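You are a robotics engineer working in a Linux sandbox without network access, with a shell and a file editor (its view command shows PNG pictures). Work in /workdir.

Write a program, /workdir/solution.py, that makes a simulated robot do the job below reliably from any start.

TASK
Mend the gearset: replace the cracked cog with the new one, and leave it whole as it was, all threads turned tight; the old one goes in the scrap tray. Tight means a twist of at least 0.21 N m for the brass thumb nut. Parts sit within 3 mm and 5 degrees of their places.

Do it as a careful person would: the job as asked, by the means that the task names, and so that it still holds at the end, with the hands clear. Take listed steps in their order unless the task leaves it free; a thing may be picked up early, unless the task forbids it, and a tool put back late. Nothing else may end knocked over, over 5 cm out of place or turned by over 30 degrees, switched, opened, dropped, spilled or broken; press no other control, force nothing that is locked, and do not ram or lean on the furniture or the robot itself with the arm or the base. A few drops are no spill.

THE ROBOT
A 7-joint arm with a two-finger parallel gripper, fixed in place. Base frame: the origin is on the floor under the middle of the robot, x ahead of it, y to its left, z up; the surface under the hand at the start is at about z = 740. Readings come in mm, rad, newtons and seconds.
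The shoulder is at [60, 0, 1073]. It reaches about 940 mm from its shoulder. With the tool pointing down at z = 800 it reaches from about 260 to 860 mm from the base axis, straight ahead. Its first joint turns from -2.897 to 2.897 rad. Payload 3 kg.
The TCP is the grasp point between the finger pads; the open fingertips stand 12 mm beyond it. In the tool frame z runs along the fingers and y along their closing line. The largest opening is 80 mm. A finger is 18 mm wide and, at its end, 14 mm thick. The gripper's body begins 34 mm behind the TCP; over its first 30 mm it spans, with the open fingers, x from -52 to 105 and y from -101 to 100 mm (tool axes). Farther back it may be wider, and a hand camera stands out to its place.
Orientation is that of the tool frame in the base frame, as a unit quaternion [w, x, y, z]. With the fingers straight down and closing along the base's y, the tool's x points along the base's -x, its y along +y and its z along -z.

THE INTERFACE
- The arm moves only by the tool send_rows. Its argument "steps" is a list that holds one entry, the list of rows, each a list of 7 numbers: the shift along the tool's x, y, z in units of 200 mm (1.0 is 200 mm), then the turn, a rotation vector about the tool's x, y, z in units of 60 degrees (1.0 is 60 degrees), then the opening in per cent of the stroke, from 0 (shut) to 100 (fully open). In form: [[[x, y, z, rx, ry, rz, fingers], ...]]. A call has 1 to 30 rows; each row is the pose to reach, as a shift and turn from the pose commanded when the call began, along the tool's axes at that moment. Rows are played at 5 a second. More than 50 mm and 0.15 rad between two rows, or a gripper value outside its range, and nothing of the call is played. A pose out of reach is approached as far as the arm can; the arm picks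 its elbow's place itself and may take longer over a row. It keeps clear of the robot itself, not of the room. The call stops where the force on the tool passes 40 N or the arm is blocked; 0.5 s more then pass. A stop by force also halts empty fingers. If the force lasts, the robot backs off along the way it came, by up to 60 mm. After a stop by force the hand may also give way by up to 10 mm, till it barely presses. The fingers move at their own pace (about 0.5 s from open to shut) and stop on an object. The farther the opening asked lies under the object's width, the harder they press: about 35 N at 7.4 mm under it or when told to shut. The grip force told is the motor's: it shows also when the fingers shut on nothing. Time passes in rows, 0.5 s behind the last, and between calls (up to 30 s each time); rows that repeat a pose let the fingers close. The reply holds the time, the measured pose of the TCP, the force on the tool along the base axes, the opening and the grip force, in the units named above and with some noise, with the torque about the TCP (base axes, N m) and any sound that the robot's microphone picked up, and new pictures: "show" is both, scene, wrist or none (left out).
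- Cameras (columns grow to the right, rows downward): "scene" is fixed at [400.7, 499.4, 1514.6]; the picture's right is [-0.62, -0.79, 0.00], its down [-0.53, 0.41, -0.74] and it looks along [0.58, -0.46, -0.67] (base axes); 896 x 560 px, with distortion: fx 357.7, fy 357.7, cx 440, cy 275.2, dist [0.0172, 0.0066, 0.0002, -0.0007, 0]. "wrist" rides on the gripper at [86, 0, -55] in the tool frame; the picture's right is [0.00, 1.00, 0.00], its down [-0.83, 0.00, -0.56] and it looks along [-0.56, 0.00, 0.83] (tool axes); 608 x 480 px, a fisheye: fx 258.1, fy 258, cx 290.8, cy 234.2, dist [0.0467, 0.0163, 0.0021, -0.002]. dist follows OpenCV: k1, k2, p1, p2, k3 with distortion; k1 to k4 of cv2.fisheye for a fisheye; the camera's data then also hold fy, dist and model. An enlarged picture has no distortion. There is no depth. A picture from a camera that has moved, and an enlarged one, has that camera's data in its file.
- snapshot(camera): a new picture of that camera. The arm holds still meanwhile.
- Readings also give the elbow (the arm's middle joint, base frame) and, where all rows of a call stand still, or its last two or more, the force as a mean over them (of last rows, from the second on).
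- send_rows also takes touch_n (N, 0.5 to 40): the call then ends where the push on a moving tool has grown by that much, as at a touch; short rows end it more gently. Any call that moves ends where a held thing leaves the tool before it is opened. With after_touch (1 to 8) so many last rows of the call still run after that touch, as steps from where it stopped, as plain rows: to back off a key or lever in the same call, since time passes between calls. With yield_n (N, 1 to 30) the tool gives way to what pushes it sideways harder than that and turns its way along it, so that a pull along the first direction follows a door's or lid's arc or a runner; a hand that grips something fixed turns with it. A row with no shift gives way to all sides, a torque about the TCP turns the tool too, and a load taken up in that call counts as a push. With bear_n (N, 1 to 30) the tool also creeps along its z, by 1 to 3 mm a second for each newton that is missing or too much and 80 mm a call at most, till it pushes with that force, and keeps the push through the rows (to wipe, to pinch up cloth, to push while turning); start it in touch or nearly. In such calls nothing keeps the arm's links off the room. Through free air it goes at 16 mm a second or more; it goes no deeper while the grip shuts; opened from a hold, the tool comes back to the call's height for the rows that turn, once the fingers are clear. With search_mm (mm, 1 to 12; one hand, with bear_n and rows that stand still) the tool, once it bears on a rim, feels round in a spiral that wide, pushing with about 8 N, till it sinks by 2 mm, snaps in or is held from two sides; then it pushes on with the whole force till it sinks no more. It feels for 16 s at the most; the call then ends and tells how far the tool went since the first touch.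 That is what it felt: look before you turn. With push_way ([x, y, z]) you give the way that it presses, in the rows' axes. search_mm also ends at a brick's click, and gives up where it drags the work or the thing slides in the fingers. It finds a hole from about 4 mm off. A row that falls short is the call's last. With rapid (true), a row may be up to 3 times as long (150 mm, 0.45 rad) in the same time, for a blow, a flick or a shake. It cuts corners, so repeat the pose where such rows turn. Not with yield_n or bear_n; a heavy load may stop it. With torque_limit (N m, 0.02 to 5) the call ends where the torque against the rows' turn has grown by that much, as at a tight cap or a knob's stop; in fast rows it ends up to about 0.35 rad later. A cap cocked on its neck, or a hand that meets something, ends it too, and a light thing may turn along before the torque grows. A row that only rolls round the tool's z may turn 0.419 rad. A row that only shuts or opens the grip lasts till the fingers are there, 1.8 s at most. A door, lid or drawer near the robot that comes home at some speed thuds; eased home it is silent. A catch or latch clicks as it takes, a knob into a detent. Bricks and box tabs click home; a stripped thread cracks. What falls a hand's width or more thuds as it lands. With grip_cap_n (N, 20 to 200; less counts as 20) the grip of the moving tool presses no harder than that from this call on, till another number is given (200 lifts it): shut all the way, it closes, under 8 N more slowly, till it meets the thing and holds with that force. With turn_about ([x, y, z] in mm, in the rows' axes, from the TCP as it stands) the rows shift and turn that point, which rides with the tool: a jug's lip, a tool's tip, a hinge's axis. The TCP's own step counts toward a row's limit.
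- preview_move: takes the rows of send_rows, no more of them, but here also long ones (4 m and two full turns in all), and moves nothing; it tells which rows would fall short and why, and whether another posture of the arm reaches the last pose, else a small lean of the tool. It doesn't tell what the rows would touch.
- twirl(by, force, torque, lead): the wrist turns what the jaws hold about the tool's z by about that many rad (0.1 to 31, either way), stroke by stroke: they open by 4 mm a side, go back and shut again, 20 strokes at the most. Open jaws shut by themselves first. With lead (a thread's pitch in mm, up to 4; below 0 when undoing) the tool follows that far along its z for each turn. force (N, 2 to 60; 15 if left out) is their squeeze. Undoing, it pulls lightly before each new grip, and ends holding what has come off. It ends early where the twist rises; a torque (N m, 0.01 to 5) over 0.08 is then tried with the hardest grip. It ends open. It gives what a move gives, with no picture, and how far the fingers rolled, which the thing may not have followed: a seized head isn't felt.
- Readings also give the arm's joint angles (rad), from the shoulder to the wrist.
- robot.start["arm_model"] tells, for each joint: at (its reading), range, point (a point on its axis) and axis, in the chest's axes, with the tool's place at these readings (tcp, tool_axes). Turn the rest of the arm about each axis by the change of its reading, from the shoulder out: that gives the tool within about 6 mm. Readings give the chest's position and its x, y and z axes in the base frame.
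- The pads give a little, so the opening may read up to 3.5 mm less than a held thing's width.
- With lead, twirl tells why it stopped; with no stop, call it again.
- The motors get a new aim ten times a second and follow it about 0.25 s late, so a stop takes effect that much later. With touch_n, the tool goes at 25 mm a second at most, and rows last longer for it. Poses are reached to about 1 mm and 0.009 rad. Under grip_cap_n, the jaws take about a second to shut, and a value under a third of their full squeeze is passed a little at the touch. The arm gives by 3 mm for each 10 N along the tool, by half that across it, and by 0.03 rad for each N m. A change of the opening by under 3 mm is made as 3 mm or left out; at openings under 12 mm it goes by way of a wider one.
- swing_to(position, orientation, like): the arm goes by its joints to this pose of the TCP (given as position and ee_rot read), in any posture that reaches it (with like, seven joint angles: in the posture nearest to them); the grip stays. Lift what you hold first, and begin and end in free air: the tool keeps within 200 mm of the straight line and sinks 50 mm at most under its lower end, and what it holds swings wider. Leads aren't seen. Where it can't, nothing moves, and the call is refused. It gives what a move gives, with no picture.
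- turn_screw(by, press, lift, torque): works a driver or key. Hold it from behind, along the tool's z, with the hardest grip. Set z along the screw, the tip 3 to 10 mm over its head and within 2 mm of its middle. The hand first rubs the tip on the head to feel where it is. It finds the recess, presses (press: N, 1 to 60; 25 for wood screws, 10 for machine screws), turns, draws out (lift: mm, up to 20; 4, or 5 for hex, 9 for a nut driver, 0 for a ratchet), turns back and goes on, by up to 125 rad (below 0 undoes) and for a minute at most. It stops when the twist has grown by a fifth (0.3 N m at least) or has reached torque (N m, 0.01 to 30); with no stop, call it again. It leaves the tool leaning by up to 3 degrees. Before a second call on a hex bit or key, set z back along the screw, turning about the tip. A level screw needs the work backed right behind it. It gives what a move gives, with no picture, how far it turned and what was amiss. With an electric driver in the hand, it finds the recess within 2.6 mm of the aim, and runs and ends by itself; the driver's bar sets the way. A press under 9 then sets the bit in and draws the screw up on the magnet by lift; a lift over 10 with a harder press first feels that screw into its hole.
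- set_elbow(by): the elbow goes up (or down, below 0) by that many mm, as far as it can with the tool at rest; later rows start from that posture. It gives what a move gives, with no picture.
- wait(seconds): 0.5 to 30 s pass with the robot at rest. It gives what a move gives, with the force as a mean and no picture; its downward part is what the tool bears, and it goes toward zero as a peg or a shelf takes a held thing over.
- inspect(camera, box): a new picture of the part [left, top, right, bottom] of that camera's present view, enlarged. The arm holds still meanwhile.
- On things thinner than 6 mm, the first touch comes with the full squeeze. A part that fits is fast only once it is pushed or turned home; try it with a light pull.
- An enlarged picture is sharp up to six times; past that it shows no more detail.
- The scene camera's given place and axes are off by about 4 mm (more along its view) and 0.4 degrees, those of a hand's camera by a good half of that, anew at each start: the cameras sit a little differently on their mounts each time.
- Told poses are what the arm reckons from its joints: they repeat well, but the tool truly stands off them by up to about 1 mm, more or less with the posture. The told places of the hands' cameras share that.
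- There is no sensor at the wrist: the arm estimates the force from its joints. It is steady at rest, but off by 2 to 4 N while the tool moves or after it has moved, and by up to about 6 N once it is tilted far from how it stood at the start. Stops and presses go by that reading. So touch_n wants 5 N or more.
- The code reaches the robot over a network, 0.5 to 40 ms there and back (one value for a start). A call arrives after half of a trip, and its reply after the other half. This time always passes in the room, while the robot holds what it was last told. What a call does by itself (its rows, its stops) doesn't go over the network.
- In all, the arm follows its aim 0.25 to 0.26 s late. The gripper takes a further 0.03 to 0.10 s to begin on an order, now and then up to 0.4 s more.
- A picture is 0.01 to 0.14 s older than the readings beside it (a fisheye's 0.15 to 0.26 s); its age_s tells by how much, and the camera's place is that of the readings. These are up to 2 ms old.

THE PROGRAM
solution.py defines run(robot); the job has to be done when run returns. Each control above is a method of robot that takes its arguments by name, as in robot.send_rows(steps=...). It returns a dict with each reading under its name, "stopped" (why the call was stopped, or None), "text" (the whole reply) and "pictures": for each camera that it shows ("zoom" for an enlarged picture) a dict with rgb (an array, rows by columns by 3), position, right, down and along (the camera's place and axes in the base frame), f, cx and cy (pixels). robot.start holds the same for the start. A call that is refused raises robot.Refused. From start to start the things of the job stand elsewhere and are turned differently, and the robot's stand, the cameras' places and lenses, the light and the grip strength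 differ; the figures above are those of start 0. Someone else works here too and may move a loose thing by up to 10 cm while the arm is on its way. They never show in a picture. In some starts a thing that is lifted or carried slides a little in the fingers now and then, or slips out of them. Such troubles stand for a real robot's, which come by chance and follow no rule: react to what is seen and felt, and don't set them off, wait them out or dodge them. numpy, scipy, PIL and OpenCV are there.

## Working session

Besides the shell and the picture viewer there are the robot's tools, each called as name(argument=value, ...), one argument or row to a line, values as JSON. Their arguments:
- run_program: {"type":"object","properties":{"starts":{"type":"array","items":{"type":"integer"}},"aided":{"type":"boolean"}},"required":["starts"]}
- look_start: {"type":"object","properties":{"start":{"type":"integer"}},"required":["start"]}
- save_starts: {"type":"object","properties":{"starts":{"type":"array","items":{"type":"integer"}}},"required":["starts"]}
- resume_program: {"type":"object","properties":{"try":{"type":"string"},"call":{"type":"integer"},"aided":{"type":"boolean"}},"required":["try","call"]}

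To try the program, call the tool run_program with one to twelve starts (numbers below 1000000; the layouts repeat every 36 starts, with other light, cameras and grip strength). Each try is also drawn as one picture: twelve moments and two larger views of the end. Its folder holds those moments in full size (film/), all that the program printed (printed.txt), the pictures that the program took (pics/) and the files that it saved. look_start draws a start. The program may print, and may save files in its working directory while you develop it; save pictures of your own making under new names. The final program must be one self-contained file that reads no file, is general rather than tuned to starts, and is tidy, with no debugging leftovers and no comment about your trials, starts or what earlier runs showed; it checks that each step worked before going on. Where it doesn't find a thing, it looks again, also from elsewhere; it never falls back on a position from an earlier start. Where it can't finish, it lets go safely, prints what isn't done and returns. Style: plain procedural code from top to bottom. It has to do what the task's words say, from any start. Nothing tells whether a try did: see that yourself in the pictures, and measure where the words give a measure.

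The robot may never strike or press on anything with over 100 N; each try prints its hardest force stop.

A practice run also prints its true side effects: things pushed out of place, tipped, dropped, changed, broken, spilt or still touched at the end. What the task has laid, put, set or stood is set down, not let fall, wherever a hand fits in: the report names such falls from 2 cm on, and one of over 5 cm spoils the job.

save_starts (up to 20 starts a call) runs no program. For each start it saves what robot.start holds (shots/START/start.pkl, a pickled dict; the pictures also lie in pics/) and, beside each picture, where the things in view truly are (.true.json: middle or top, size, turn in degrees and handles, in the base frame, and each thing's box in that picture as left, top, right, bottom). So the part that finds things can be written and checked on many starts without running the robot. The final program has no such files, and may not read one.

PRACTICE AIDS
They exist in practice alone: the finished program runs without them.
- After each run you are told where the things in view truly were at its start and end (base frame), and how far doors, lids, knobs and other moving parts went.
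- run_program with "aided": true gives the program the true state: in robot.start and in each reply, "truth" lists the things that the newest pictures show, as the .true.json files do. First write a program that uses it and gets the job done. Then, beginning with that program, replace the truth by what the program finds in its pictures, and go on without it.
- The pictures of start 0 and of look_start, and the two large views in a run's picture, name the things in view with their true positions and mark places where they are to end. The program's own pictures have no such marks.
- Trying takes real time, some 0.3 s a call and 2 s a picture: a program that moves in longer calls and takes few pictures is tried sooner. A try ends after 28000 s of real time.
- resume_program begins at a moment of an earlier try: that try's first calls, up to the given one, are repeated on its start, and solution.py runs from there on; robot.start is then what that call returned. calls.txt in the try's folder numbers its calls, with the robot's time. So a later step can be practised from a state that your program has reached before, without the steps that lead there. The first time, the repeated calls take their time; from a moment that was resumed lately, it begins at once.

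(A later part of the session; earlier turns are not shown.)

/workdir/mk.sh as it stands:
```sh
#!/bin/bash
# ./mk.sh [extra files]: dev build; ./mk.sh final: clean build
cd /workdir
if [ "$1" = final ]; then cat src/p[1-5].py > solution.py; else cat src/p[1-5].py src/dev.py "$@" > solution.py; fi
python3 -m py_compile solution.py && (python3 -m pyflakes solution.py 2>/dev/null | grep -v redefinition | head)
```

```bash
cd /workdir && cat src/p4.py
```

```text
# ---------------------------------------------------------------- finding parts

def seat(job, xy, z):
    return job.gearset @ pose([*xy, z])


def add_part(job, name, kind, where, known=True):
    part = SimpleNamespace(name=name, kind=kind, pose=where, known=known, fell=False, grip=None, blocked=[])
    job.parts.append(part)
    return part


def others(job, part):
    return [other for other in job.parts if other is not part and other is not job.held and other.known]


def on_table(part):
    return abs(part.pose[2, 3] - TABLE) < 0.1 and tilt_of(part.pose) < 0.1


def sightings(job, part, view):
    """Where the patches that could be the part would lie on the table, the likeliest first."""
    mask, taken = own_colour(part.kind, view, others(job, part))
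    patches = blobs(view, binary_fill_holes(mask & ~taken), TABLE + part.kind.height / 2)
    top = job.spots[job.room > 0]
    middles = [middle for middle, width in patches
               if 0.9 < width / part.kind.radius < 3.1 and not behind_leaflet(job.leaflet, view.pose[:3, 3], middle)
               and np.linalg.norm(top - middle, axis=1).min() < 130
               and np.linalg.norm(middle[:2] - SHOULDER[:2]) < 950]
    return sorted(middles, key=lambda middle: np.linalg.norm(middle - part.pose[:3, 3]))[:4]


def fit_on_table(job, part, view, guess):
    kind = part.kind
    where, agreement = fit_part(kind, [view], upright(guess, TABLE, yaw_of(part.pose)),
                                [20, 20, 0, 0, 0, 0 if kind is GUARD else 180], others(job, part))
    if kind is GUARD:
        where, ears_seen = turn_guard_to_ears(view, where)
        agreement *= ears_seen
    return where, agreement


def sight(job, part):
    """Look for a part that stands on the table, at or near its place, from where the hand is."""
    view = look(job)
    for guess in [part.pose[:3, 3]] + sightings(job, part, view)[:2]:
        where, agreement = fit_on_table(job, part, view, guess)
        if agreement > 0.7 and np.linalg.norm(where[:2, 3] - guess[:2]) > 3:
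            where, agreement = fit_on_table(job, part, view, where[:3, 3])
        if agreement > 0.8:
            part.pose = where
            return True
    part.known = False
    return False


def spot_part(job, part, views):
    """The upright pose, on the table or above it, that agrees best with the views."""
    kind = part.kind
    seen = [(view.pose[:3, 3], middle) for view in views for middle in sightings(job, part, view)]
    middles = [middle for _, middle in seen]
    for (eye, middle), (other_eye, other_middle) in combinations(seen, 2):
        ways = np.c_[middle - eye, other_eye - other_middle]
        share = np.linalg.lstsq(ways, other_eye - eye, rcond=None)[0]
        point = eye + share[0] * ways[:, 0]
        if np.linalg.norm(ways @ share - other_eye + eye) < 10 and TABLE < point[2] < SHAFT_TOP + 30:
            middles.insert(0, point)
    fits = [(part.pose, 0.0)]
    for i, middle in enumerate(middles):
        if all(np.linalg.norm(middle - earlier) > 10 for earlier in middles[:i]):
            showing = [view for view in views if not behind_leaflet(job.leaflet, view.pose[:3, 3], middle)]
            guess = upright(middle, middle[2] - kind.height / 2, yaw_of(part.pose))
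            fits.append(fit_part(kind, showing, guess, [20, 20, 5, 0, 0, 180 * (kind is TRAY)], others(job, part)))
    return max(fits, key=lambda fit: fit[1])


def views_round(job, place, height, turns, back=0):
    """Pictures of a place from several sides, from the given height above it or as low as there is room."""
    views = []
    for turn in sorted(turns, key=lambda turn: abs(bearing(place) + turn - job.state[5])):
        yaw = bearing(place) + turn
        for z in np.arange(place[2] + height, HIGH + 1, 20):
            state = level_state(place - back * spin(yaw)[:, 0], z, yaw, 770)
            if clearance(obstacles(job), state, 80) > 10:
                break
        travel(job, state)
        views.append(look(job))
    return views


def overview(job):
    """Pictures of the whole table from high above it."""
    out = job.gearset[:2, 3] - SHOULDER[:2]
    views = []
    go(job, np.r_[level_state(job.state, HIGH, 0, 760)[:3], 0, 0, job.state[5]])
    for side, yaw in ((0, 0), (27, 180), (0, 180), (-27, 180)):
        place = SHOULDER[:2] + spin(side)[:2, :2] @ out
        go(job, level_state(place, HIGH, bearing(place) + yaw, 690))
        views.append(look(job))
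    return views


def in_tray(job, where):
    return job.tray.known and (np.abs(placed(np.linalg.inv(job.tray.pose), where[:3, 3])) < [56, 46, 40]).all()


def ground_gap(job, kind, where):
    """How far the part's lowest point is from the nearest surface that could bear it."""
    levels = [TABLE + 4] if kind is not TRAY and in_tray(job, where) else [TABLE]
    if (np.abs(placed(np.linalg.inv(job.gearset), where[:3, 3])[:2]) < [135, 105]).all():
        levels += [PLATE, GEAR_TOP, NUT_SEAT]
    return np.abs(lowest(kind, where) - np.array(levels)).min()


def examine(job, part, views, guess):
    """The part's pose however it may lie, and how well that agrees with the views."""
    kind = part.kind
    middle = placed(guess, [0, 0, kind.height / 2])

    def refined(where):
        return fit_part(kind, views, where, [10, 10, 10, 20, 20, 0 if kind is GUARD else 180], others(job, part))

    def merit(fit):
        return fit[1] - 0.012 * min(ground_gap(job, kind, fit[0]), 5)

    tips = [(0, 0)] + [(180, 0)] * (kind in (COG, NUT))
    tips += [(tip, side) for tip in (45, 90, 130) for side in range(0, 360, 45)
             if kind in (COG, NUT) or (kind is KNOB and tip <= 90)]
    fits = []
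    for tip, side in tips:
        lying = spin(tip, spin(side)[:, 0]) @ spin(yaw_of(guess))
        fits.append(refined(pose(middle, lying) @ pose([0, 0, -kind.height / 2])))
        if len(fits) >= 2 and max(map(merit, fits[:2])) > 0.92:
            break
    return max((refined(where) for where, _ in sorted(fits, key=merit)[-3:]), key=merit)


def settled(job, kind, where):
    """The pose of a part that stands upright: on the table, or on its pin, stud or shaft, if it is that close."""
    for axle in PINS if kind is COG else STUDS if kind is NUT else [(0, 0)]:
        if apart(where, seat(job, axle, 0)) < 5:
            return upright(seat(job, axle, 0)[:2, 3], where[2, 3], yaw_of(where))
    return upright(where[:2, 3], TABLE if abs(where[2, 3] - TABLE) < 3 else where[2, 3], yaw_of(where))


def search(job, part):
    """Find a part that has slipped or been moved: near its last place first, then on the whole table."""
    job.opening = 0 if job.held else 80
    for wide in (False, True, True):
        views = overview(job) if wide else views_round(job, np.r_[part.pose[:2, 3], TABLE], 170, (-60, 60))
        where, agreement = spot_part(job, part, views)
        if agreement < 0.4:
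            continue
        part.pose = where
        views = views_round(job, where[:3, 3], 80 + 50 * (part.kind in (GUARD, TRAY)), (-60, 60, 180), 30)
        where, agreement = examine(job, part, views, where)
        if agreement > 0.65:
            if part.kind is KNOB and tilt_of(where) > 90:
                where = turned(where @ pose([0, 0, KNOB.height]), 180, (1, 0, 0))
            if tilt_of(where) < 10:
                where = settled(job, part.kind, where)
            if part.kind is GUARD:
                where = turn_guard_to_ears(views[-1], where)[0]
            part.pose, part.known = where, True
            return
    raise Stuck(f"the {part.name} cannot be found")


# ---------------------------------------------------------------- taking and putting down

def roomiest(job, part, options, opening):
    """Of the options (tool pose, cost, anything), the state and last entry of the one that is
    in reach and has the best balance of room and cost. None if none will do."""
    low, tall = obstacles(job, part)
    best, best_cost = None, np.inf
    for tool, cost, extra in sorted(options, key=lambda option: option[1]):
        if cost - 20 > best_cost:
            break
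        state = state_of(tool, bearing(tool[:3, 3]) + 45)
        cost += 0.015 * abs(state[5] - job.state[5]) + 0.03 * max(0, abs(state[5] - bearing(state) - 45) - 110)
        if reachable(state) and reachable(raised(state, HOVER)):
            room = clearance((low[low[:, 2] > state[2] - 12.5], tall), state, opening)
            if room > 1 and cost - min(room, 20) < best_cost:
                best, best_cost = (state, extra), cost - min(room, 20)
    return best


def rim_grasps(part, grip_z, from_above):
    """Tool poses in the part's frame that close on its rim, each with its cost: from above its top,
    or from any side, best so that the hand can then turn it upright."""
    kind = part.kind
    if 8 < tilt_of(part.pose) < 172:
        turns = heading(part.pose[2, :2]) + np.arange(0, 360, 30 if from_above else 180)
    else:
        turns = (90, 270) if kind is GUARD else range(0, 360, 36 if kind is KNOB else 10)
    for turn in turns:
        for pitch in range(-32, 33, 4) if from_above else range(-178, 180, 4):
            height = grip_z + from_above * 9 * abs(np.sin(np.radians(pitch)))
            grasp = turned(pose([0, 0, height], spin(turn) @ DOWN), pitch, (0, 1, 0))
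            lean = lean_of(part.pose @ grasp)
            cost = 3 * abs(pitch) + lean if from_above else 4 * max(0, pitch - 46, -pitch - 22) + 0.3 * lean
            yield grasp, cost


def face_grasps(part):
    """Tool poses in the part's frame that close on its top and its underside, each with its cost."""
    for turn in range(0, 360, 10):
        for side in (-90, 90):
            grasp = pose([0, 0, part.kind.height / 2], spin(turn) @ spin(side, (1, 0, 0)))
            yield grasp, lean_of(part.pose @ grasp)


def plan_grasp(job, part):
    """Choose the grip and the opening. Gives a state from which to take the part, if need be in
    an awkward way or with little room, and the tool's pose in the part's frame."""
    kind, ground = part.kind, lowest(part.kind, part.pose)
    (top_width, top_z), (side_width, side_z) = kind.grips[0], kind.grips[-1]
    ways = [(top_width, 3, list(rim_grasps(part, top_z, True))), (side_width, 20, list(rim_grasps(part, side_z, False)))]
    if tilt_of(part.pose) >= 35:
        ways = ways[::-1] + [(kind.height, 6, list(face_grasps(part)))]
    for spare, shunned in ((16, part.blocked), (8, part.blocked), (16, [])):
        for width, most_rise, grasps in ways:
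            options = []
            for grasp, cost in grasps:
                tool = part.pose @ grasp
                rise = ground + tip_depth(tool, width + spare) + 1.2 - tool[2, 3]
                if lean_of(tool) < 52 and rise < most_rise and all(abs(tool[:3, 1] @ line) < 0.94 for line in shunned):
                    tool[2, 3] += max(rise, 0)
                    cost += 4 * (tool[:3, 1] @ job.tool[:3, 1] < 0.98)
                    options.append((tool, cost, np.linalg.inv(part.pose) @ tool))
            best = roomiest(job, part, options, width + spare)
            if best:
                part.grip, job.opening = width, width + spare
                return best
    raise Stuck(f"the hand cannot get at the {part.name}")


def reach_for(job, part):
    """Bring the open fingers round the part, following it if it has moved."""
    for _ in range(5):
        if not part.known:
            search(job, part)
        state, grasp = plan_grasp(job, part)
        travel(job, raised(state, HOVER))
        if on_table(part) and not sight(job, part):
            continue
        seen = state_of(part.pose @ grasp, state[5])
        if np.abs(seen - state).max() > 10 or not reachable(seen, 1):
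            continue
        go(job, raised(seen, 30))
        if lower(job, seen) < 2.5:
            return
        part.blocked.append(job.tool[:3, 1])
        part.known = False
        go(job, raised(job.state, HOVER))
    raise Trouble(f"the fingers did not get round the {part.name}")


def hold(job, part):
    """Shut the fingers on the part, which draws it to their middle."""
    set_fingers(job, 0)
    if abs(job.width - part.grip) > 3.5:
        part.known = False
        raise Trouble(f"the fingers did not get hold of the {part.name}")
    job.in_hand = np.linalg.inv(job.tool) @ part.pose
    job.in_hand[1, 3] -= placed(job.in_hand, [0, 0, part.kind.height / 2])[1]
    job.held, part.known, part.fell, part.blocked = part, True, False, []


def check_grip(job):
    """Look whether the part that hangs in the fingers has slid down, and allow for that."""
    part = job.held
    if lean_of(job.in_hand) > 35:
        return
    view = look(job)
    seen, agreement = fit_part(part.kind, [view], part.pose, [0, 0, 8, 0, 0, 0], held=True)
    if agreement > 0.75:
        part.pose, job.in_hand = seen, np.linalg.inv(job.tool) @ seen


def lift(job, by):
    goal = raised(job.state, by)
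    if play(job, between(job.state, goal, 6, 3))["stopped"] and job.state[2] < goal[2] - 6:
        raise Trouble(f"the {job.held.name} does not come free")


def take(job, part):
    reach_for(job, part)
    hold(job, part)
    lift(job, 20 if lowest(part.kind, part.pose) < TABLE + 3 else np.clip(SHAFT_TOP + 8 - part.pose[2, 3], 20, HOVER))


def let_go(job, where):
    """Open the fingers from the part, which then stands at the given pose, and rise from it."""
    part, job.held = job.held, None
    part.pose = where
    set_fingers(job, part.grip + 14)
    go(job, raised(job.state, HOVER))


def parking(job, part, reserved=()):
    """Bare places on the table, near the part and in easy reach, with room for it and the hand. The best first."""
    room = job.room
    taken = [(other.pose[:3, 3], np.hypot(*other.kind.half) if other.kind is TRAY else max(other.kind.half))
             for other in others(job, part) if other.kind is not BASE]
    for place, radius in taken + list(reserved):
        room = np.minimum(room, np.linalg.norm(job.spots[:, :2] - place[:2], axis=1) - radius)
    spare = room - max(part.kind.half)
    out = np.linalg.norm(job.spots[:, :2] - SHOULDER[:2], axis=1)
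    easy = 160 if tilt_of(part.pose) < 35 else 30
    cost = (np.linalg.norm(job.spots[:, :2] - part.pose[:2, 3], axis=1) + 2 * np.maximum(0, np.abs(out - 550) - easy)
            + 5 * np.maximum(0, (25 if part.kind is GUARD else 55) - spare))
    order = [i for i in np.argsort(cost) if spare[i] > (0 if part.kind is GUARD else 25) and 330 < out[i] < 785]
    things = obstacles(job, part)
    width, grip_z = part.kind.grips[0]
    for spot in job.spots[order]:
        states = [level_state(spot, TABLE + grip_z, yaw) for yaw in range(0, 360, 45)]
        if tilt_of(part.pose) >= 35:
            level = tool_pose(level_state(spot, TABLE + 30, bearing(spot)))
            leaning = [state_of(turned(level, pitch, (0, 1, 0)), bearing(spot)) for pitch in (-26, 50)]
            if not all(reachable(raised(state, HOVER)) and clearance(things, state, 60) > 12 for state in leaning):
                continue
        if sum(clearance(things, state, width + 16) > 15 for state in states) >= 4:
            return spot
    raise Stuck(f"there is no room to put the {part.name} down")


def resting_poses(job, place, z):
    """Options for setting the held part down at a place, as upright as the hand can turn it."""
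    part, options = job.held, []
    for lean in range(-28, 53, 4):
        for yaw in range(0, 360, 15):
            tool = pose([0, 0, 0], spin(bearing(place)) @ spin(lean, (0, 1, 0)) @ spin(yaw) @ DOWN)
            where = tool @ job.in_hand
            middle = placed(where, [0, 0, part.kind.height / 2])
            tool[:3, 3] = np.r_[place[:2] - middle[:2], z - lowest(part.kind, where)]
            if tool[2, 3] - tip_depth(tool, part.grip + 14) > z + 0.5:
                options.append((tool, 4 * tilt_of(where) + 0.3 * abs(lean), tool @ job.in_hand))
    return options


def hover_over(job, options, height):
    """Carry the held part over the best of the options. Gives the state that puts it there, and its pose then."""
    best = roomiest(job, job.held, options, job.held.grip + 14)
    if best is None:
        raise Trouble(f"the hand has no room to put the {job.held.name} there")
    state, where = best
    travel(job, raised(state, height))
    check_grip(job)
    return state_of(where @ np.linalg.inv(job.in_hand), state[5]), where


def set_down(job, state, z):
    """Lower the held part till it touches down at height z, and let it go."""
    part = job.held
    go(job, raised(state, 22))
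    if not -8 < lower(job, raised(state, -10), 6) - 10 < 8 + 0.1 * part.kind.half[0]:
        go(job, raised(state, 35))
        raise Trouble(f"the {part.name} did not touch down where it should")
    part.known = tilt_of(part.pose) < 8
    let_go(job, upright(part.pose[:3, 3], z, yaw_of(part.pose)))


def park(job, reserved=()):
    """Set the held part down on the table, and look where it stands."""
    part, reserved = job.held, list(reserved)
    for _ in range(4):
        spot = parking(job, part, reserved)
        try:
            set_down(job, hover_over(job, resting_poses(job, spot, TABLE), 35)[0], TABLE)
        except Trouble:
            if not job.held:
                raise
            reserved.append((spot, 30))
            continue
        if part.known:
            sight(job, part)
        return
    raise Stuck(f"the {part.name} cannot be put down")


def persist(job, step, *args):
    """Do a step, and after a slip or a miss free the hand and do it again."""
    for _ in range(7):
        try:
            if job.held:
                park(job)
            return step(job, *args)
        except Trouble as trouble:
            print(f"Again: {trouble}.")
            back_off(job)
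    raise Stuck("a step went wrong too often")


def back_off(job):
    try:
        if not job.held:
            set_fingers(job, min(80, job.width + 12))
        go(job, raised(job.state, np.clip(SHAFT_TOP + 45 - job.state[2], 0, HOVER + 20)))
    except Trouble as trouble:
        print(f"While backing off, {trouble}.")
```

```bash
cd /workdir && cat src/p5.py src/dev.py; cat tmp/x4.py; cat tmp/t10.py
```

```text
# ---------------------------------------------------------------- the gearset's steps

def find_gearset(job):
    hints = [spot_gearset(make_view(picture)) for picture in job.robot.start["pictures"].values()]
    places = [hint[:2, 3] for hint in hints if hint is not None]
    places += [SHOULDER[:2] + 600 * spin(side)[:2, 0] for side in (0, 35, 70, 105, 50, 0, -35, -70, -105)]
    go(job, raised(job.state, max(0, HIGH - job.state[2])))
    for place in places:
        go(job, level_state(place, HIGH, bearing(place), 690))
        gearset = spot_gearset(look(job))
        if gearset is not None:
            return gearset
    raise Stuck("the gearset cannot be found")


def survey(job):
    """Learn where everything stands, and how the hand's camera truly sits."""
    job.gearset, job.parts = find_gearset(job), []
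    high = overview(job)
    job.leaflet = spot_leaflet(high, job.gearset)
    close = []
    for skew in (0, 35):
        stands = [level_state(placed(job.gearset, [x, 0, 0]), TABLE + z, yaw_of(job.gearset) + yaw + skew, 798)
                  for x, z, yaw in ((104, 165, 180), (0, 190, 90), (-104, 165, 0), (0, 145, 270))]
        for state in sorted(stands, key=lambda state: -state[5]):
            travel(job, state)
            close.append(look(job))
        job.gearset, job.mount, agreeing = calibrate(close, job.gearset)
        if agreeing >= 14:
            break
    else:
        raise Trouble("the gearset cannot be measured")
    for view in high:
        view.pose = view.told @ job.mount
    job.leaflet = spot_leaflet(high + close, job.gearset)
    job.spots, job.room = free_table(high, job.gearset, job.leaflet)

    add_part(job, "base", BASE, seat(job, (0, 0), TABLE))
    add_part(job, "sun gear", SUN, seat(job, (0, 0), PLATE))
    job.cogs = [add_part(job, "cog", COG, seat(job, pin, PLATE)) for pin in PINS]
    job.guard = add_part(job, "guard", GUARD, seat(job, (0, 0), GUARD_SEAT))
    job.nuts = [add_part(job, "nut", NUT, seat(job, stud, NUT_SEAT)) for stud in STUDS]
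    job.knob_seat = fit_part(KNOB, close, seat(job, (0, 0), KNOB_SEAT), [0, 0, 0, 0, 0, 180])[0]
    job.knob = add_part(job, "knob", KNOB, job.knob_seat)
    job.tray = add_part(job, "scrap tray", TRAY, seat(job, (0, 0), TABLE), known=False)
    job.new_cog = add_part(job, "new cog", COG, seat(job, (0, 0), TABLE), known=False)
    for part in (job.tray, job.new_cog):
        where, agreement = spot_part(job, part, high)
        if agreement > 0.6:
            part.pose, part.known = upright(where[:3, 3], TABLE, yaw_of(where)), True
        else:
            search(job, part)


def stand_on_table(job, part, reserved=()):
    """Bring a part to stand on the table, turning it up in stages if it has fallen over."""
    for _ in range(7):
        if not part.known:
            search(job, part)
        if on_table(part):
            return
        if part.kind is NUT and stud_under(job, part) is not None:
            unscrew(job, part)
        else:
            take(job, part)
        park(job, reserved)
    raise Trouble(f"the {part.name} does not stand on the table")


def take_off(job, part):
    """Take a part off the gearset, leaving room on the table for the guard."""
    stand_on_table(job, part, [] if part is job.guard else [(parking(job, job.guard), max(GUARD.half))])


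def stud_under(job, nut):
    for stud in STUDS:
        if apart(nut.pose, seat(job, stud, 0)) < 4 and tilt_of(nut.pose) < 12:
            return seat(job, stud, NUT_SEAT)


def twirl(job, stud, **how):
    """Strokes on the nut between the fingers. Unless it has come off, the open hand then stands
    straight and level with it again. Gives why the strokes stopped."""
    height = job.state[2]
    reply = note(job, job.robot.twirl(force=30, lead=PITCH if how["by"] > 0 else -PITCH, **how))
    why = reply["stopped"] or ""
    if "come off" not in why:
        height -= reply.get("fingers rolled", 0) * PITCH / (2 * np.pi)
        open_round_nut(job, stud, height)
    return why


def open_round_nut(job, stud, height):
    width, grip_z = NUT.grips[0]
    if job.width < width + 5:
        set_fingers(job, width + 15)
    job.opening = width + 15
    height = np.clip(height, NUT_SEAT + grip_z, STUD_TOP + grip_z - 2)
    go(job, np.r_[stud[:2, 3], height, 0, 0, bearing(stud[:3, 3]) + 90])


def tighten(job, stud):
    """Turn the nut with the hardest grip. Gives whether it withstood the twist three times running."""
    withstood = 0
    for _ in range(6):
        set_fingers(job, 0)
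        gripped = abs(job.width - NUT.grips[0][0]) < 3
        stroke = between(job.state, job.state - [0, 0, 0, 0, 0, 84], 1, 4)
        why = play(job, stroke, torque_limit=TWIST)["stopped"] or ""
        withstood = withstood + 1 if gripped and "torque" in why else 0
        open_round_nut(job, stud, job.state[2])
        if withstood == 3:
            return True
    return False


def unscrew(job, nut):
    """Turn the nut off its stud and lift it clear."""
    stud = stud_under(job, nut)
    nut.pose = upright(stud[:3, 3], nut.pose[2, 3], 0)
    reach_for(job, nut)
    nut.known = False
    for minute in range(6):
        free = "come off" in twirl(job, stud, by=-31)
        if not free and minute < 2:
            continue
        nut.pose = upright(job.state, job.state[2] - NUT.grips[0][1], 0)
        hold(job, nut)
        if not free:
            play(job, between(job.state, job.state + [0, 0, 1.5, 0, 0, 90], 1, 8))
        if not play(job, between(job.state, raised(job.state, 20), 3, 3), touch_n=12)["stopped"]:
            return
        job.held = None
        open_round_nut(job, stud, job.state[2])
    raise Trouble("the nut is still on its thread")


def view_of_cogs(job, yaw):
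    """A picture with the camera straight over the open gearset."""
    state = level_state(job.gearset[:3, 3], SHAFT_TOP + 45, yaw)
    travel(job, level_state(job.gearset[:3, 3] - 86 * tool_pose(state)[:3, 0], state[2], state[5]))
    return look(job)


def find_cracked_cog(job):
    """Tell the cracked cog by its white marks, and note how the teeth of all three stand."""
    for turn in (180, 120, 60):
        view = view_of_cogs(job, bearing(job.gearset[:3, 3]) + turn)
        teal, light = colour_mask(view, "teal").astype(np.float32), grey(view)
        faces = np.vstack([circle(r, z, 48) for r, z in ((7, 32), (8.5, 32), (10, 32), (14.5, 16), (16.5, 16))])
        white = []
        for cog in job.cogs:
            on_cog = sample(view, teal, placed(cog.pose, faces))
            shade = sample(view, light, placed(cog.pose, faces))
            white.append(np.mean((on_cog < 0.5) & (shade > 1.3 * np.median(shade))) if on_cog.mean() > 0.4 else np.nan)
        order = np.argsort(white)
        if np.isfinite(white).all() and white[order[2]] > 2 * white[order[1]] + 0.04:
            break
    else:
        raise Stuck("none of the cogs shows as cracked")
    phases = [yaw_of(fit_part(COG, [view], cog.pose, [1, 1, 0, 0, 0, 180], others(job, cog))[0]) for cog in job.cogs]
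    phase = np.angle(np.exp(2j * np.pi * np.array(phases) / COG.period).sum()) * COG.period / (2 * np.pi)
    for cog in job.cogs:
        cog.pose = upright(cog.pose[:3, 3], PLATE, phase)
    job.old_cog = job.cogs[order[2]]
    job.old_cog.name, job.cog_seat = "cracked cog", job.old_cog.pose


def scrap_old_cog(job):
    cog, tray = job.old_cog, job.tray
    if not cog.known:
        search(job, cog)
    if in_tray(job, cog.pose) and not (cog.fell and tilt_of(cog.pose) < 10):
        return
    if tilt_of(cog.pose) > 10:
        stand_on_table(job, cog)
    take(job, cog)
    for _ in range(4):
        if not tray.known:
            search(job, tray)
        options = [(tool, cost + 0.2 * np.hypot(x, y), where)
                   for x, y in ((0, 0), (-14, -9), (-14, 9), (14, -9), (14, 9))
                   for tool, cost, where in resting_poses(job, placed(tray.pose, [x, y, 0]), TABLE + 4)]
        before = tray.pose
        state, _ = hover_over(job, options, 45)
        if sight(job, tray) and apart(before, tray.pose) < 5 and abs(wrapped(yaw_of(before) - yaw_of(tray.pose), 180)) < 10:
            set_down(job, state, TABLE + 4)
            cog.pose, agreement = fit_part(COG, [look(job)], cog.pose, [10, 10, 0, 0, 0, 180])
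            cog.known = agreement > 0.5
            if cog.known and in_tray(job, cog.pose):
                return
            break
    raise Trouble("the cracked cog is not in the tray")


def fetch(job, part):
    """Take a part from the table with the tool along its axis, first bringing it nearer if that cannot be done at once."""
    for _ in range(4):
        stand_on_table(job, part)
        take(job, part)
        if lean_of(job.in_hand) < 3 and tilt_of(part.pose) < 3 and part.grip == part.kind.grips[0][0]:
            return
        park(job)
    raise Trouble(f"the {part.name} cannot be held straight")


def bring_to(job, where, first_contact):
    """Carry the held part over its seat and lower it till it bears. Gives the state that seats it."""
    period = job.held.kind.period
    seats = [(turned(where, turn), 10 * (turn != 0 and job.held.kind in (KNOB, GUARD))) for turn in range(0, 360, period)]
    height = first_contact - where[2, 3]
    state, _ = hover_over(job, [(s @ np.linalg.inv(job.in_hand), cost, s) for s, cost in seats], height + 16)
    state[3:5] = 0
    go(job, raised(state, height + 4))
    lower(job, raised(state, -4))
    return state


def work_down(job, state, above):
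    """Rock and feel the held part further down, if it has caught more than so far above its seat."""
    rock = 5 if job.held.kind is COG else 2.5 if job.held.kind is GUARD else 0
    for turn in (rock, 2.2 * rock, 0, 2.2 * rock):
        if job.state[2] - state[2] < above:
            return
        if turn:
            turns = turn * np.sin(np.linspace(0, 2 * np.pi, 21)[1:])
            play(job, [job.state + [0, 0, 0, 0, 0, turn] for turn in turns], bear_n=7)
        else:
            play(job, [job.state] * 3, bear_n=8, search_mm=4)
        lower(job, np.r_[job.state[:2], state[2] - 4, job.state[3:]], 8)
        if job.state[2] - state[2] >= above:
            hang = job.in_hand[2, 3]
            check_grip(job)
            state[2] += job.in_hand[2, 3] - hang
    if job.state[2] - state[2] >= above:
        lift(job, HOVER)
        raise Trouble(f"the {job.held.name} does not go down to its seat")


def is_seated(job, part, where):
    """Look whether the part that was let go stands down on its seat."""
    kind = part.kind
    part.pose, agreement = fit_part(kind, [look(job)], where, [0.3, 0.3, 5, 0, 0, 0 if kind is GUARD else 180],
                                    others(job, part))
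    part.known = agreement > 0.6 and -7 < part.pose[2, 3] - where[2, 3] < 4
    if part.known:
        part.pose = where
    return part.known


def put_on(job, part, where, first_contact):
    """Fit the cog or the guard."""
    fetch(job, part)
    work_down(job, bring_to(job, where, first_contact), 2.5)
    let_go(job, where)
    if not is_seated(job, part, where):
        raise Trouble(f"the {part.name} is not down on its seat")


def screw_on(job, nut, stud):
    """Start the nut on its stud and turn it down tight."""
    if not nut.known:
        search(job, nut)
    if stud_under(job, nut) is not None and apart(nut.pose, stud) < 4:
        nut.pose = upright(stud[:3, 3], nut.pose[2, 3], 0)
        reach_for(job, nut)
    else:
        fetch(job, nut)
        state = bring_to(job, stud, STUD_TOP)
        work_down(job, state, STUD_TOP - NUT_SEAT - 0.5)
        if job.state[2] - state[2] < 3:
            lift(job, 25)
            raise Trouble("the nut missed its stud")
        job.held = None
    nut.known = False
    tight = any((twirl(job, stud, by=31, torque=0.2) or minute >= 2) and tighten(job, stud) for minute in range(5))
    go(job, raised(job.state, HOVER))
    down = is_seated(job, nut, stud)
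    if tight and not down:
        nut.known = True
        unscrew(job, nut)
    if not (tight and down):
        raise Trouble("the nut is not down tight")


def press_on_knob(job):
    fetch(job, job.knob)
    state = bring_to(job, job.knob_seat, SHAFT_TOP)
    work_down(job, state, 5)
    for force in (24, 30):
        heard = play(job, [job.state] * 12, bear_n=force)["text"]
        if "snap" in heard or "click" in heard:
            break
    else:
        lift(job, 35)
        raise Trouble("the knob did not click")
    let_go(job, job.knob_seat)
    if not is_seated(job, job.knob, job.knob_seat):
        raise Trouble("the knob is not down on its seat")


def give_up(job):
    """Put down whatever is held, if that can be done, and draw the hand away."""
    try:
        if job.held:
            park(job)
    except (Trouble, Stuck):
        if job.held:
            lower(job, raised(job.state, TABLE - job.state[2]))
            let_go(job, job.held.pose)
    back_off(job)


def run(robot):
    job = SimpleNamespace(robot=robot, mount=np.eye(4), opening=80, held=None, parts=[], leaflet=None)
    note(job, robot.start)
    steps = [
        ("find the gearset, the new cog and the tray", lambda: persist(job, survey)),
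        ("pull off the knob", lambda: persist(job, take_off, job.knob)),
        ("undo the first nut", lambda: persist(job, take_off, job.nuts[0])),
        ("undo the second nut", lambda: persist(job, take_off, job.nuts[1])),
        ("lift off the guard", lambda: persist(job, take_off, job.guard)),
        ("tell which cog is cracked", lambda: persist(job, find_cracked_cog)),
        ("put the cracked cog in the scrap tray", lambda: persist(job, scrap_old_cog)),
        ("fit the new cog", lambda: persist(job, put_on, job.new_cog, job.cog_seat, PIN_TOP)),
        ("put the guard back", lambda: persist(job, put_on, job.guard, seat(job, (0, 0), GUARD_SEAT), SHAFT_TOP)),
        ("tighten the first nut", lambda: persist(job, screw_on, job.nuts[0], seat(job, STUDS[0], NUT_SEAT))),
        ("tighten the second nut", lambda: persist(job, screw_on, job.nuts[1], seat(job, STUDS[1], NUT_SEAT))),
        ("press the knob on", lambda: persist(job, press_on_knob)),
    ]
    for done, (name, step) in enumerate(steps):
        try:
            step()
        except (Trouble, Stuck, robot.Refused) as reason:
            print(f"Stopped: {reason}. Not done: " + "; ".join(name for name, _ in steps[done:]) + ".")
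            give_up(job)
            return
    go(job, level_state(job.state, HIGH, job.state[5], 690))
    print("The gearset is mended and the cracked cog is in the scrap tray.")


# ================= development harness
import time as _t, sys as _sys, traceback as _tb
np.set_printoptions(precision=1,suppress=True,linewidth=220)
_L=open('log.txt','w'); _N=[0]; _last={}
_print=print
def _log(*a): _print(*a,file=_L,flush=True)
def print(*a,**k):
    if not k: _log('PRINT',*a)
    _print(*a,**k)
def _true_arm(am,q):
    M=np.eye(4)
    for i in range(6):
        if i==4: W=placed(M,am['point'][4]); a=M[:3,:3]@am['axis'][4]
        if i==5: l=M[:3,:3]@am['axis'][5]
        p=np.array(am['point'][i]); R=spin(np.degrees(q[i]-am['at'][i]),am['axis'][i]); M=M@pose(p-R@p,R)
    return W+[0,0,1073]+ARM[:,:2]@[-a,l]
def _arm_note(am,r,T):
    b=_true_arm(am,r['joint angles']); m=arm_balls(T); o=f"dev{np.linalg.norm(b-m,axis=1)[[1,6]].round().tolist()}"
    if 'leaf' in _last:
        j=SimpleNamespace(gearset=np.eye(4),parts=[],held=None,leaflet=_last['leaf']); tall=obstacles(j)[1]
        o+=f" arm{(cdist(b,tall).min(1)-ARM[:,2]).min():.0f}/{(cdist(m,tall).min(1)-ARM[:,2]).min():.0f}"
    return o
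def _note_truth(r):
    T=r['truth']; T=T['things'] if isinstance(T,dict) else T
    _last['truth']=[t for t in T if 'centre' in t]
    for t in _last['truth']:
        if t['name']=='leaflet' and (t['centre'],t['yaw'],t['tilt'])!=_last.get('lf'):
            _last['lf']=(t['centre'],t['yaw'],t['tilt']); _log('    LEAFLET',*_last['lf']); _last['leaf']=upright(t['centre'],0,t['yaw'])@pose([0,-96.5,0])
class _Robot:
    def __init__(s,r): s.r=r; s.start=r.start; s.Refused=r.Refused
    def __getattr__(s,n):
        f=getattr(s.r,n)
        def call(**k):
            _N[0]+=1; r=f(**k)
            if 'ee_rot' not in r:
                _log(f"#{_N[0]} {n}")
                if 'truth' in r: _note_truth(r)
                return r
            _last['r']=r
            if n=='wait' and k.get('seconds')==0.5: return r
            st=[fr.name for fr in _tb.extract_stack()[-7:-1] if fr.name not in('play','go','call','<lambda>','persist','run') and not fr.name.startswith('_')][-2:]
            w,x,y,z=r['ee_rot']; T=pose(r['position'],Rotation.from_quat([x,y,z,w]).as_matrix())
            S=state_of(T,bearing(T[:3,3])-np.degrees(r['joint angles'][6]))
            kk={a:b for a,b in k.items() if a not in('steps','camera')}
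            ex=[l for l in r['text'].split('\n') if l.startswith(('heard','fingers rolled','note'))]
            _log(f"#{_N[0]} t{r['time_s']:.0f} {'>'.join(st)} {n if n!='send_rows' else len(k['steps'][0])}",kk or '',S,'F',np.array(r['force']),f"Mz{r['moment'][2]:.2f} w{r['gripper_width']}"+(f" g{r['gripper_force']:.0f}" if r['gripper_force']>5 else ''),_arm_note(s.start['arm_model'],r,T) if 'arm_model' in s.start else '',(r['stopped'] or '')[:90],*ex)
            return r
        return call
_fit=fit_part
def fit_part(kind,views,guess,freedom,others=(),held=False):
    t=_t.process_time(); p,a=_fit(kind,views,guess,freedom,others,held)
    nm=[n for n in('COG','NUT','KNOB','GUARD','TRAY') if globals()[n] is kind][0]
    q=np.linalg.inv(views[0].tool)@p if held else p
    c=placed(p,[0,0,{'COG':16,'NUT':8,'KNOB':8,'GUARD':11.5,'TRAY':15}[nm]]); tr=''
    if _last.get('truth'):
        b=min(_last['truth'],key=lambda t:np.linalg.norm(c-t['centre'])+(0 if nm.lower() in t['name'] and 'gear' not in t['name'] else 1e3))
        tr=f"err{c-b['centre']} dyaw{wrapped(yaw_of(p)-b['yaw'],kind.period):.1f} tilt{b['tilt']}"
        if held: tr+=f" TRUE{placed(np.linalg.inv(views[0].tool),b['centre'])}"
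    _log(f"    fit {nm}{'/held' if held else ''} x{len(views)}",q[:3,3],f'tilt{tilt_of(q):.0f}/{heading(q[:2,2]):.0f}',f"yaw{yaw_of(q):.1f} a={a:.2f} {_t.process_time()-t:.1f}s",tr)
    return p,a
_cal=calibrate
def calibrate(v,g):
    G,m,n=_cal(v,g); _log('    cal',G[:2,3],round(yaw_of(G),2),m[:3,3],np.degrees(Rotation.from_matrix(m[:3,:3]).as_rotvec()).round(2).tolist(),n); return G,m,n
_ears=turn_guard_to_ears
def turn_guard_to_ears(v,w):
    p,ok=_ears(v,w); _log(f'    ears {yaw_of(w):.2f} -> {yaw_of(p):.2f}',ok); return p,ok
_run=run
def run(robot):
    try: _run(_Robot(robot))
    except Exception as e:
        _log(_tb.format_exc()); _print('CRASH',repr(e)[:150],[f'{f.name}:{f.lineno}' for f in _tb.extract_tb(e.__traceback__)[-3:]])
    _print('calls',_N[0],'sim',_last['r']['time_s'])


# ---- stress: let parts fall at random moments of a carry
import random as _rnd
_play=play
_drops=[0]
def play(job, states, **how):
    if job.held and not how and len(states)>2 and _drops[0]<9 and _R.random()<1-(1-0.022)**len(states) \
            and lowest(job.held.kind,job.held.pose)>TABLE-1 and not any(fr.name in('unscrew','work_down') for fr in _tb.extract_stack()):
        k=_R.randrange(2,min(len(states),20)); _drops[0]+=1
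        rows=[]
        for i,state in enumerate(states[:k+2]):
            step=np.linalg.inv(job.tool)@tool_pose(state); turn=np.degrees(Rotation.from_matrix(step[:3,:3]).as_rotvec())
            rows.append([float(v) for v in (*step[:3,3]/200,*turn/60,(job.held.grip+5)/0.8 if i>=k-1 else 0)])
        r=job.robot.send_rows(steps=[rows]); r=dict(r); r['stopped']='the held thing left the tool'
        note(job,r)
    return _play(job,states,**how)
_run4=_run
def _run(robot):
    global _R,print
    _R=_rnd.Random(int(sum(robot.start['joint angles'])*1e5)+int(robot.start['pictures']['scene']['rgb'].sum()))
    print=lambda *a: (_log('PRINT',*a), None if a[0].startswith('Again') and 'left the fingers' in a[0] else _print(*a))
    _run4(robot); _print('drops',_drops[0])
# Monte Carlo: can fallen parts be grasped?
exec(open('/workdir/tmp/t8.py').read().split("if __name__")[0])
from collections import Counter
rng=np.random.default_rng(int(sys.argv[1])); C=Counter(); bad=[]
def surf(kind,where):
    P=np.vstack([circle(r,z,24) for lo,hi,r,_ in kind.tiers for z in np.linspace(lo,hi,3)]); return placed(where,P)
def solid(job,P,guard):
    q=placed(np.linalg.inv(job.gearset),P); r=np.hypot(q[:,0],q[:,1]); z=q[:,2]
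    hit=(z<TABLE)|((np.abs(q[:,0])<127)&(np.abs(q[:,1])<97)&(z<PLATE))|((r<86)&(r>66)&(z<GEAR_TOP))
    for s in STUDS: d=np.hypot(q[:,0]-s[0],q[:,1]-s[1]); hit|=((d<11)&(z<GUARD_SEAT))|((d<4)&(z<STUD_TOP))|(guard&(d<17)&(z>790)&(z<795))
    for s in PINS: hit|=(np.hypot(q[:,0]-s[0],q[:,1]-s[1])<4)&(z<PIN_TOP)
    hit|=guard&(r<88)&(z<795)&(z>770)
    for p in job.parts:
        u=placed(np.linalg.inv(p.pose),P)
        for lo,hi,rad,o in p.kind.tiers:
            g=o(u[:,0],u[:,1]) if p.kind is TRAY else np.hypot(u[:,0],u[:,1])-rad
            hit|=(g<0)&(u[:,2]>lo)&(u[:,2]<hi)&((g>-3)|(u[:,2]<4) if p.kind is TRAY else True)
    return hit.any()
t0=time.time()
while time.time()-t0<float(sys.argv[2]):
    s=int(rng.integers(36)); job=layout(s); job.tool=tool_pose(job.state); job.nuts and [job.parts.remove(n) for n in job.nuts]
    if job.leaflet is None: job.leaflet=job.gearset@pose([0,135,0])
    kind=[NUT,NUT,COG,COG,KNOB][rng.integers(5)]; guard=kind is not COG
    if guard: add_part(job,'guard',GUARD,seat(job,(0,0),GUARD_SEAT))
    else: job.parts.remove(job.cogs[0])
    tilt=[0,90,180][rng.integers(3 if kind is not KNOB else 2)]
    R=spin(rng.uniform(0,360))@spin(tilt,(1,0,0))
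    xy=placed(job.gearset if rng.random()<.8 or job.tray is None else job.tray.pose,[rng.uniform(-170,170),rng.uniform(-140,110),0])
    w=pose([xy[0],xy[1],0],R)@pose([0,0,-kind.height/2]); w[2,3]+=850-lowest(kind,w)
    P=surf(kind,w)
    for dz in np.arange(0,112,1.0):
        if solid(job,P-[0,0,dz+1],guard): break
    w[2,3]-=dz; g=lowest(kind,w); lv=min((740,744,754,770,795),key=lambda l:abs(l-g))
    if abs(g-lv)>1.6: continue
    if not solid(job,np.array([[xy[0],xy[1],g-2]])+circle(3,0,4),guard) and lv!=770: continue
    p=add_part(job,'x',kind,w); key=({id(NUT):'nut',id(COG):'cog',id(KNOB):'knob'}[id(kind)],tilt,lv)
    try: st,_=plan_grasp(job,p); res='ok' if job.opening-p.grip>12 else 'tight'; res='face' if p.grip==kind.height else res
    except Stuck: res='STUCK'; bad.append((s,key,placed(np.linalg.inv(job.gearset),xy)[:2].round().tolist(),round(np.linalg.norm(xy[:2]-SHOULDER[:2]))))
    C[key,res]+=1
for k in sorted({k for k,_ in C}): print(k,{r:C[k,r] for r in('ok','tight','face','STUCK') if C[k,r]},end='; ')
print(); print(bad[:25])
```

```bash
cd /workdir && ./mk.sh && cat tmp/t8.py tmp/sub.py tmp/smoke.py && (python3 tmp/t10.py 1 150 > tmp/mc1.txt 2>&1 & python3 tmp/t10.py 2 150 > tmp/mc2.txt 2>&1; wait; cat tmp/mc1.txt tmp/mc2.txt)
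```

```text
# offline reach check of all layouts from truth
exec(open('/workdir/tmp/h.py').read())
import ast
def layout(s):
    T=things(s); by=lambda n:[t for t in T if t['name']==n]
    g=by('ring gear')[0]; job=SimpleNamespace(gearset=upright(g['centre'],0,g['yaw']),parts=[],held=None,leaflet=None,width=80,opening=80)
    l=by('leaflet')
    if l: job.leaflet=upright(l[0]['centre'],0,l[0]['yaw'])@pose([0,-96.5,0])
    add_part(job, "sun gear", SUN, seat(job, (0, 0), PLATE))
    job.cogs = [add_part(job, "cog", COG, seat(job, pin, PLATE)) for pin in PINS]
    job.nuts = [add_part(job, "nut", NUT, seat(job, stud, NUT_SEAT)) for stud in STUDS]
    c=[t for t in by('cog') if t['centre'][2]<760]; tr=by('scrap tray')
    job.new_cog=add_part(job,'new cog',COG,upright(c[0]['centre'],TABLE,0)) if c else None
    job.tray=add_part(job,'tray',TRAY,upright(tr[0]['centre'],TABLE,tr[0]['yaw'])) if tr else None
    job.state=level_state(job.gearset[:3,3],900,bearing(job.gearset[:3,3])); job.tool=tool_pose(job.state)
    return job
def arm_room(job,st):
    e=np.zeros((0,3)); low,tall=obstacles(job); return clearance((e,tall),st,40)
if __name__=='__main__':
  for s in range(36):
    job=layout(s); out=[]
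    for p in job.nuts+[job.cogs[0],job.new_cog]:
        if p is None: out.append('?'); continue
        try:
            st,_=plan_grasp(job,p); out.append(f"{p.name[:3]} r{np.linalg.norm(st[:2]-SHOULDER[:2]):.0f} L{lean_of(tool_pose(st)):.0f} {arm_room(job,st):.0f}")
        except Stuck: out.append(p.name+' STUCK')
        if p.kind is NUT: job.parts.remove(p) if False else None
    print(s,job.gearset[:2,3],round(yaw_of(job.gearset)),job.leaflet is not None,' | '.join(out))
def sub(f,a,b,n=1):
    f='/workdir/src/'+f+'.py'
    s=open(f).read(); assert s.count(a)>=1,(f,a)
    if n==1: assert s.count(a)==1,(f,a,s.count(a))
    open(f,'w').write(s.replace(a,b))
def redef(f,name,new):
    import re
    f='/workdir/src/'+f+'.py'
    s=open(f).read(); i=s.index('def '+name+'('); m=re.search(r'\n\n\n(?=\S)',s[i:]); j=i+m.start()+1 if m else len(s)
    new=new.strip('\n')
    open(f,'w').write(s[:i]+new+'\n'+s[j:] if new else s[:i]+s[j:].lstrip('\n'))
# smoke test of solution.py with a fake robot that only moves (pictures = start pictures)
import pickle,os,numpy as np,runpy
from scipy.spatial.transform import Rotation as R
os.chdir('/workdir/tmp'); S=pickle.load(open('/workdir/shots/0/start.pkl','rb'))
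class Fake:
    class Refused(Exception): pass
    start=S; r=dict(S); n=0
    def send_rows(s,steps,**k):
        s.n+=1
        if s.n>12: raise KeyboardInterrupt
        w,x,y,z=s.r['ee_rot']; q=R.from_quat([x,y,z,w]); row=np.array(steps[0][-1]); p=np.array(s.r['position'])+q.apply(row[:3]*200); q=q*R.from_rotvec(row[3:6]*np.pi/3); x,y,z,w=q.as_quat()
        ja=list(s.r['joint angles']); ja[6]+=row[5]*np.pi/3
        s.r={**s.r,'position':list(p),'ee_rot':[w,x,y,z],'stopped':None,'joint angles':ja}; return s.r
    def wait(s,**k): return s.r
    def snapshot(s,**k): return {'pictures':S['pictures']}
try: runpy.run_path('/workdir/solution.py')['run'](Fake())
except KeyboardInterrupt: print('smoke ok')
('cog', 0, 740) {'ok': 23}; ('cog', 0, 754) {'ok': 15}; ('cog', 0, 770) {'ok': 22}; ('cog', 90, 740) {'ok': 17, 'tight': 1, 'face': 4, 'STUCK': 5}; ('cog', 90, 754) {'ok': 7, 'face': 3, 'STUCK': 3}; ('cog', 90, 770) {'ok': 9, 'face': 6, 'STUCK': 3}; ('cog', 180, 740) {'ok': 26, 'STUCK': 2}; ('cog', 180, 744) {'tight': 1}; ('cog', 180, 754) {'ok': 21, 'tight': 1, 'STUCK': 5}; ('cog', 180, 770) {'ok': 17, 'tight': 1}; ('knob', 0, 740) {'ok': 12, 'STUCK': 1}; ('knob', 0, 754) {'ok': 6, 'STUCK': 2}; ('knob', 0, 795) {'ok': 21}; ('knob', 90, 740) {'ok': 9, 'face': 8, 'STUCK': 7}; ('knob', 90, 744) {'ok': 1, 'STUCK': 1}; ('knob', 90, 754) {'ok': 4, 'face': 7, 'STUCK': 6}; ('knob', 90, 795) {'ok': 23, 'face': 7}; ('nut', 0, 740) {'ok': 20, 'STUCK': 2}; ('nut', 0, 754) {'ok': 12}; ('nut', 0, 795) {'ok': 30}; ('nut', 90, 740) {'ok': 9, 'tight': 1, 'face': 4, 'STUCK': 9}; ('nut', 90, 754) {'ok': 6, 'tight': 1, 'face': 4, 'STUCK': 7}; ('nut', 90, 795) {'ok': 28, 'face': 2}; ('nut', 180, 740) {'ok': 25, 'STUCK': 4}; ('nut', 180, 754) {'ok': 13, 'STUCK': 2}; ('nut', 180, 770) {'ok':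 1}; ('nut', 180, 795) {'ok': 23}; 
[(34, ('nut', 180, 740), [-161.0, 48.0], 865), (26, ('cog', 90, 770), [66.0, -10.0], 705), (33, ('knob', 0, 740), [-159.0, 62.0], 686), (7, ('cog', 90, 754), [-76.0, 88.0], 733), (10, ('cog', 90, 740), [-152.0, 67.0], 878), (16, ('knob', 90, 754), [-96.0, -59.0], 797), (29, ('cog', 90, 740), [126.0, -105.0], 471), (33, ('knob', 90, 740), [-93.0, -116.0], 496), (31, ('knob', 0, 754), [112.0, 84.0], 830), (26, ('cog', 180, 754), [92.0, 36.0], 744), (26, ('nut', 90, 754), [-107.0, 67.0], 834), (34, ('nut', 180, 754), [-89.0, 60.0], 850), (10, ('cog', 90, 740), [-54.0, -130.0], 659), (1, ('nut', 90, 754), [82.0, 74.0], 701), (27, ('knob', 90, 740), [-166.0, 20.0], 845), (8, ('cog', 90, 740), [147.0, 15.0], 607), (2, ('nut', 90, 754), [91.0, -68.0], 577), (6, ('cog', 180, 740), [-82.0, -110.0], 545), (25, ('nut', 90, 740), [120.0, -122.0], 504), (34, ('cog', 90, 770), [-77.0, 31.0], 818), (10, ('cog', 90, 754), [82.0, 92.0], 841), (26, ('nut', 0, 740), [-155.0, 79.0], 866), (18, ('nut', 90, 754), [-89.0, -46.0], 668), (32, ('knob', 90, 744), [223.0, -82.0], 548), (13, ('nut', 180, 740), [-151.0, 90.0], 728)]
('cog', 0, 740) {'ok': 19}; ('cog', 0, 754) {'ok': 21}; ('cog', 0, 770) {'ok': 24}; ('cog', 90, 740) {'ok': 9, 'face': 8, 'STUCK': 2}; ('cog', 90, 754) {'ok': 8, 'face': 4, 'STUCK': 2}; ('cog', 90, 770) {'ok': 10, 'face': 3, 'STUCK': 1}; ('cog', 180, 740) {'ok': 18, 'STUCK': 4}; ('cog', 180, 754) {'ok': 23, 'STUCK': 2}; ('cog', 180, 770) {'ok': 11}; ('knob', 0, 740) {'ok': 8, 'STUCK': 7}; ('knob', 0, 754) {'ok': 10, 'STUCK': 2}; ('knob', 0, 795) {'ok': 22}; ('knob', 90, 740) {'ok': 14, 'face': 7, 'STUCK': 9}; ('knob', 90, 744) {'ok': 1}; ('knob', 90, 754) {'ok': 2, 'face': 3, 'STUCK': 4}; ('knob', 90, 795) {'ok': 17, 'face': 2}; ('nut',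 0, 740) {'ok': 26, 'STUCK': 2}; ('nut', 0, 754) {'ok': 21, 'STUCK': 4}; ('nut', 0, 795) {'ok': 22}; ('nut', 90, 740) {'ok': 11, 'tight': 2, 'face': 9, 'STUCK': 11}; ('nut', 90, 754) {'ok': 5, 'face': 2, 'STUCK': 4}; ('nut', 90, 770) {'ok': 1}; ('nut', 90, 795) {'ok': 17, 'face': 1, 'STUCK': 1}; ('nut', 180, 740) {'ok': 21, 'tight': 2, 'STUCK': 2}; ('nut', 180, 754) {'ok': 18, 'STUCK': 4}; ('nut', 180, 795) {'ok': 19}; 
[(19, ('nut', 0, 754), [-69.0, 92.0], 859), (34, ('nut', 180, 754), [-73.0, 87.0], 870), (1, ('cog', 90, 740), [-169.0, 87.0], 778), (28, ('nut', 0, 740), [-156.0, 35.0], 827), (28, ('knob', 0, 754), [-101.0, 61.0], 827), (6, ('nut', 90, 740), [147.0, 16.0], 643), (3, ('knob', 0, 740), [-168.0, 52.0], 746), (13, ('cog', 90, 754), [66.0, -80.0], 502), (28, ('cog', 90, 740), [148.0, 61.0], 760), (19, ('nut', 90, 740), [-147.0, 103.0], 892), (5, ('knob', 90, 740), [66.0, -116.0], 589), (31, ('nut', 90, 740), [-140.0, 30.0], 840), (20, ('cog', 90, 754), [-116.0, -25.0], 658), (31, ('nut', 90, 754), [-104.0, 67.0], 861), (5, ('nut', 180, 740), [144.0, -29.0], 665), (7, ('cog', 180, 740), [155.0, 64.0], 692), (12, ('nut', 90, 740), [-153.0, 43.0], 810), (9, ('cog', 180, 754), [0.0, 39.0], 786), (7, ('nut', 90, 740), [-147.0, -29.0], 643), (12, ('cog', 180, 740), [-151.0, 47.0], 813), (17, ('nut', 90, 740), [-101.0, -114.0], 671), (29, ('cog', 180, 740), [156.0, 86.0], 664), (29, ('nut', 90, 740), [108.0, 109.0], 684), (10, ('cog', 180, 754), [-81.0, 65.0], 852), (19, ('knob', 90, 754), [116.0, 65.0], 808)]
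```

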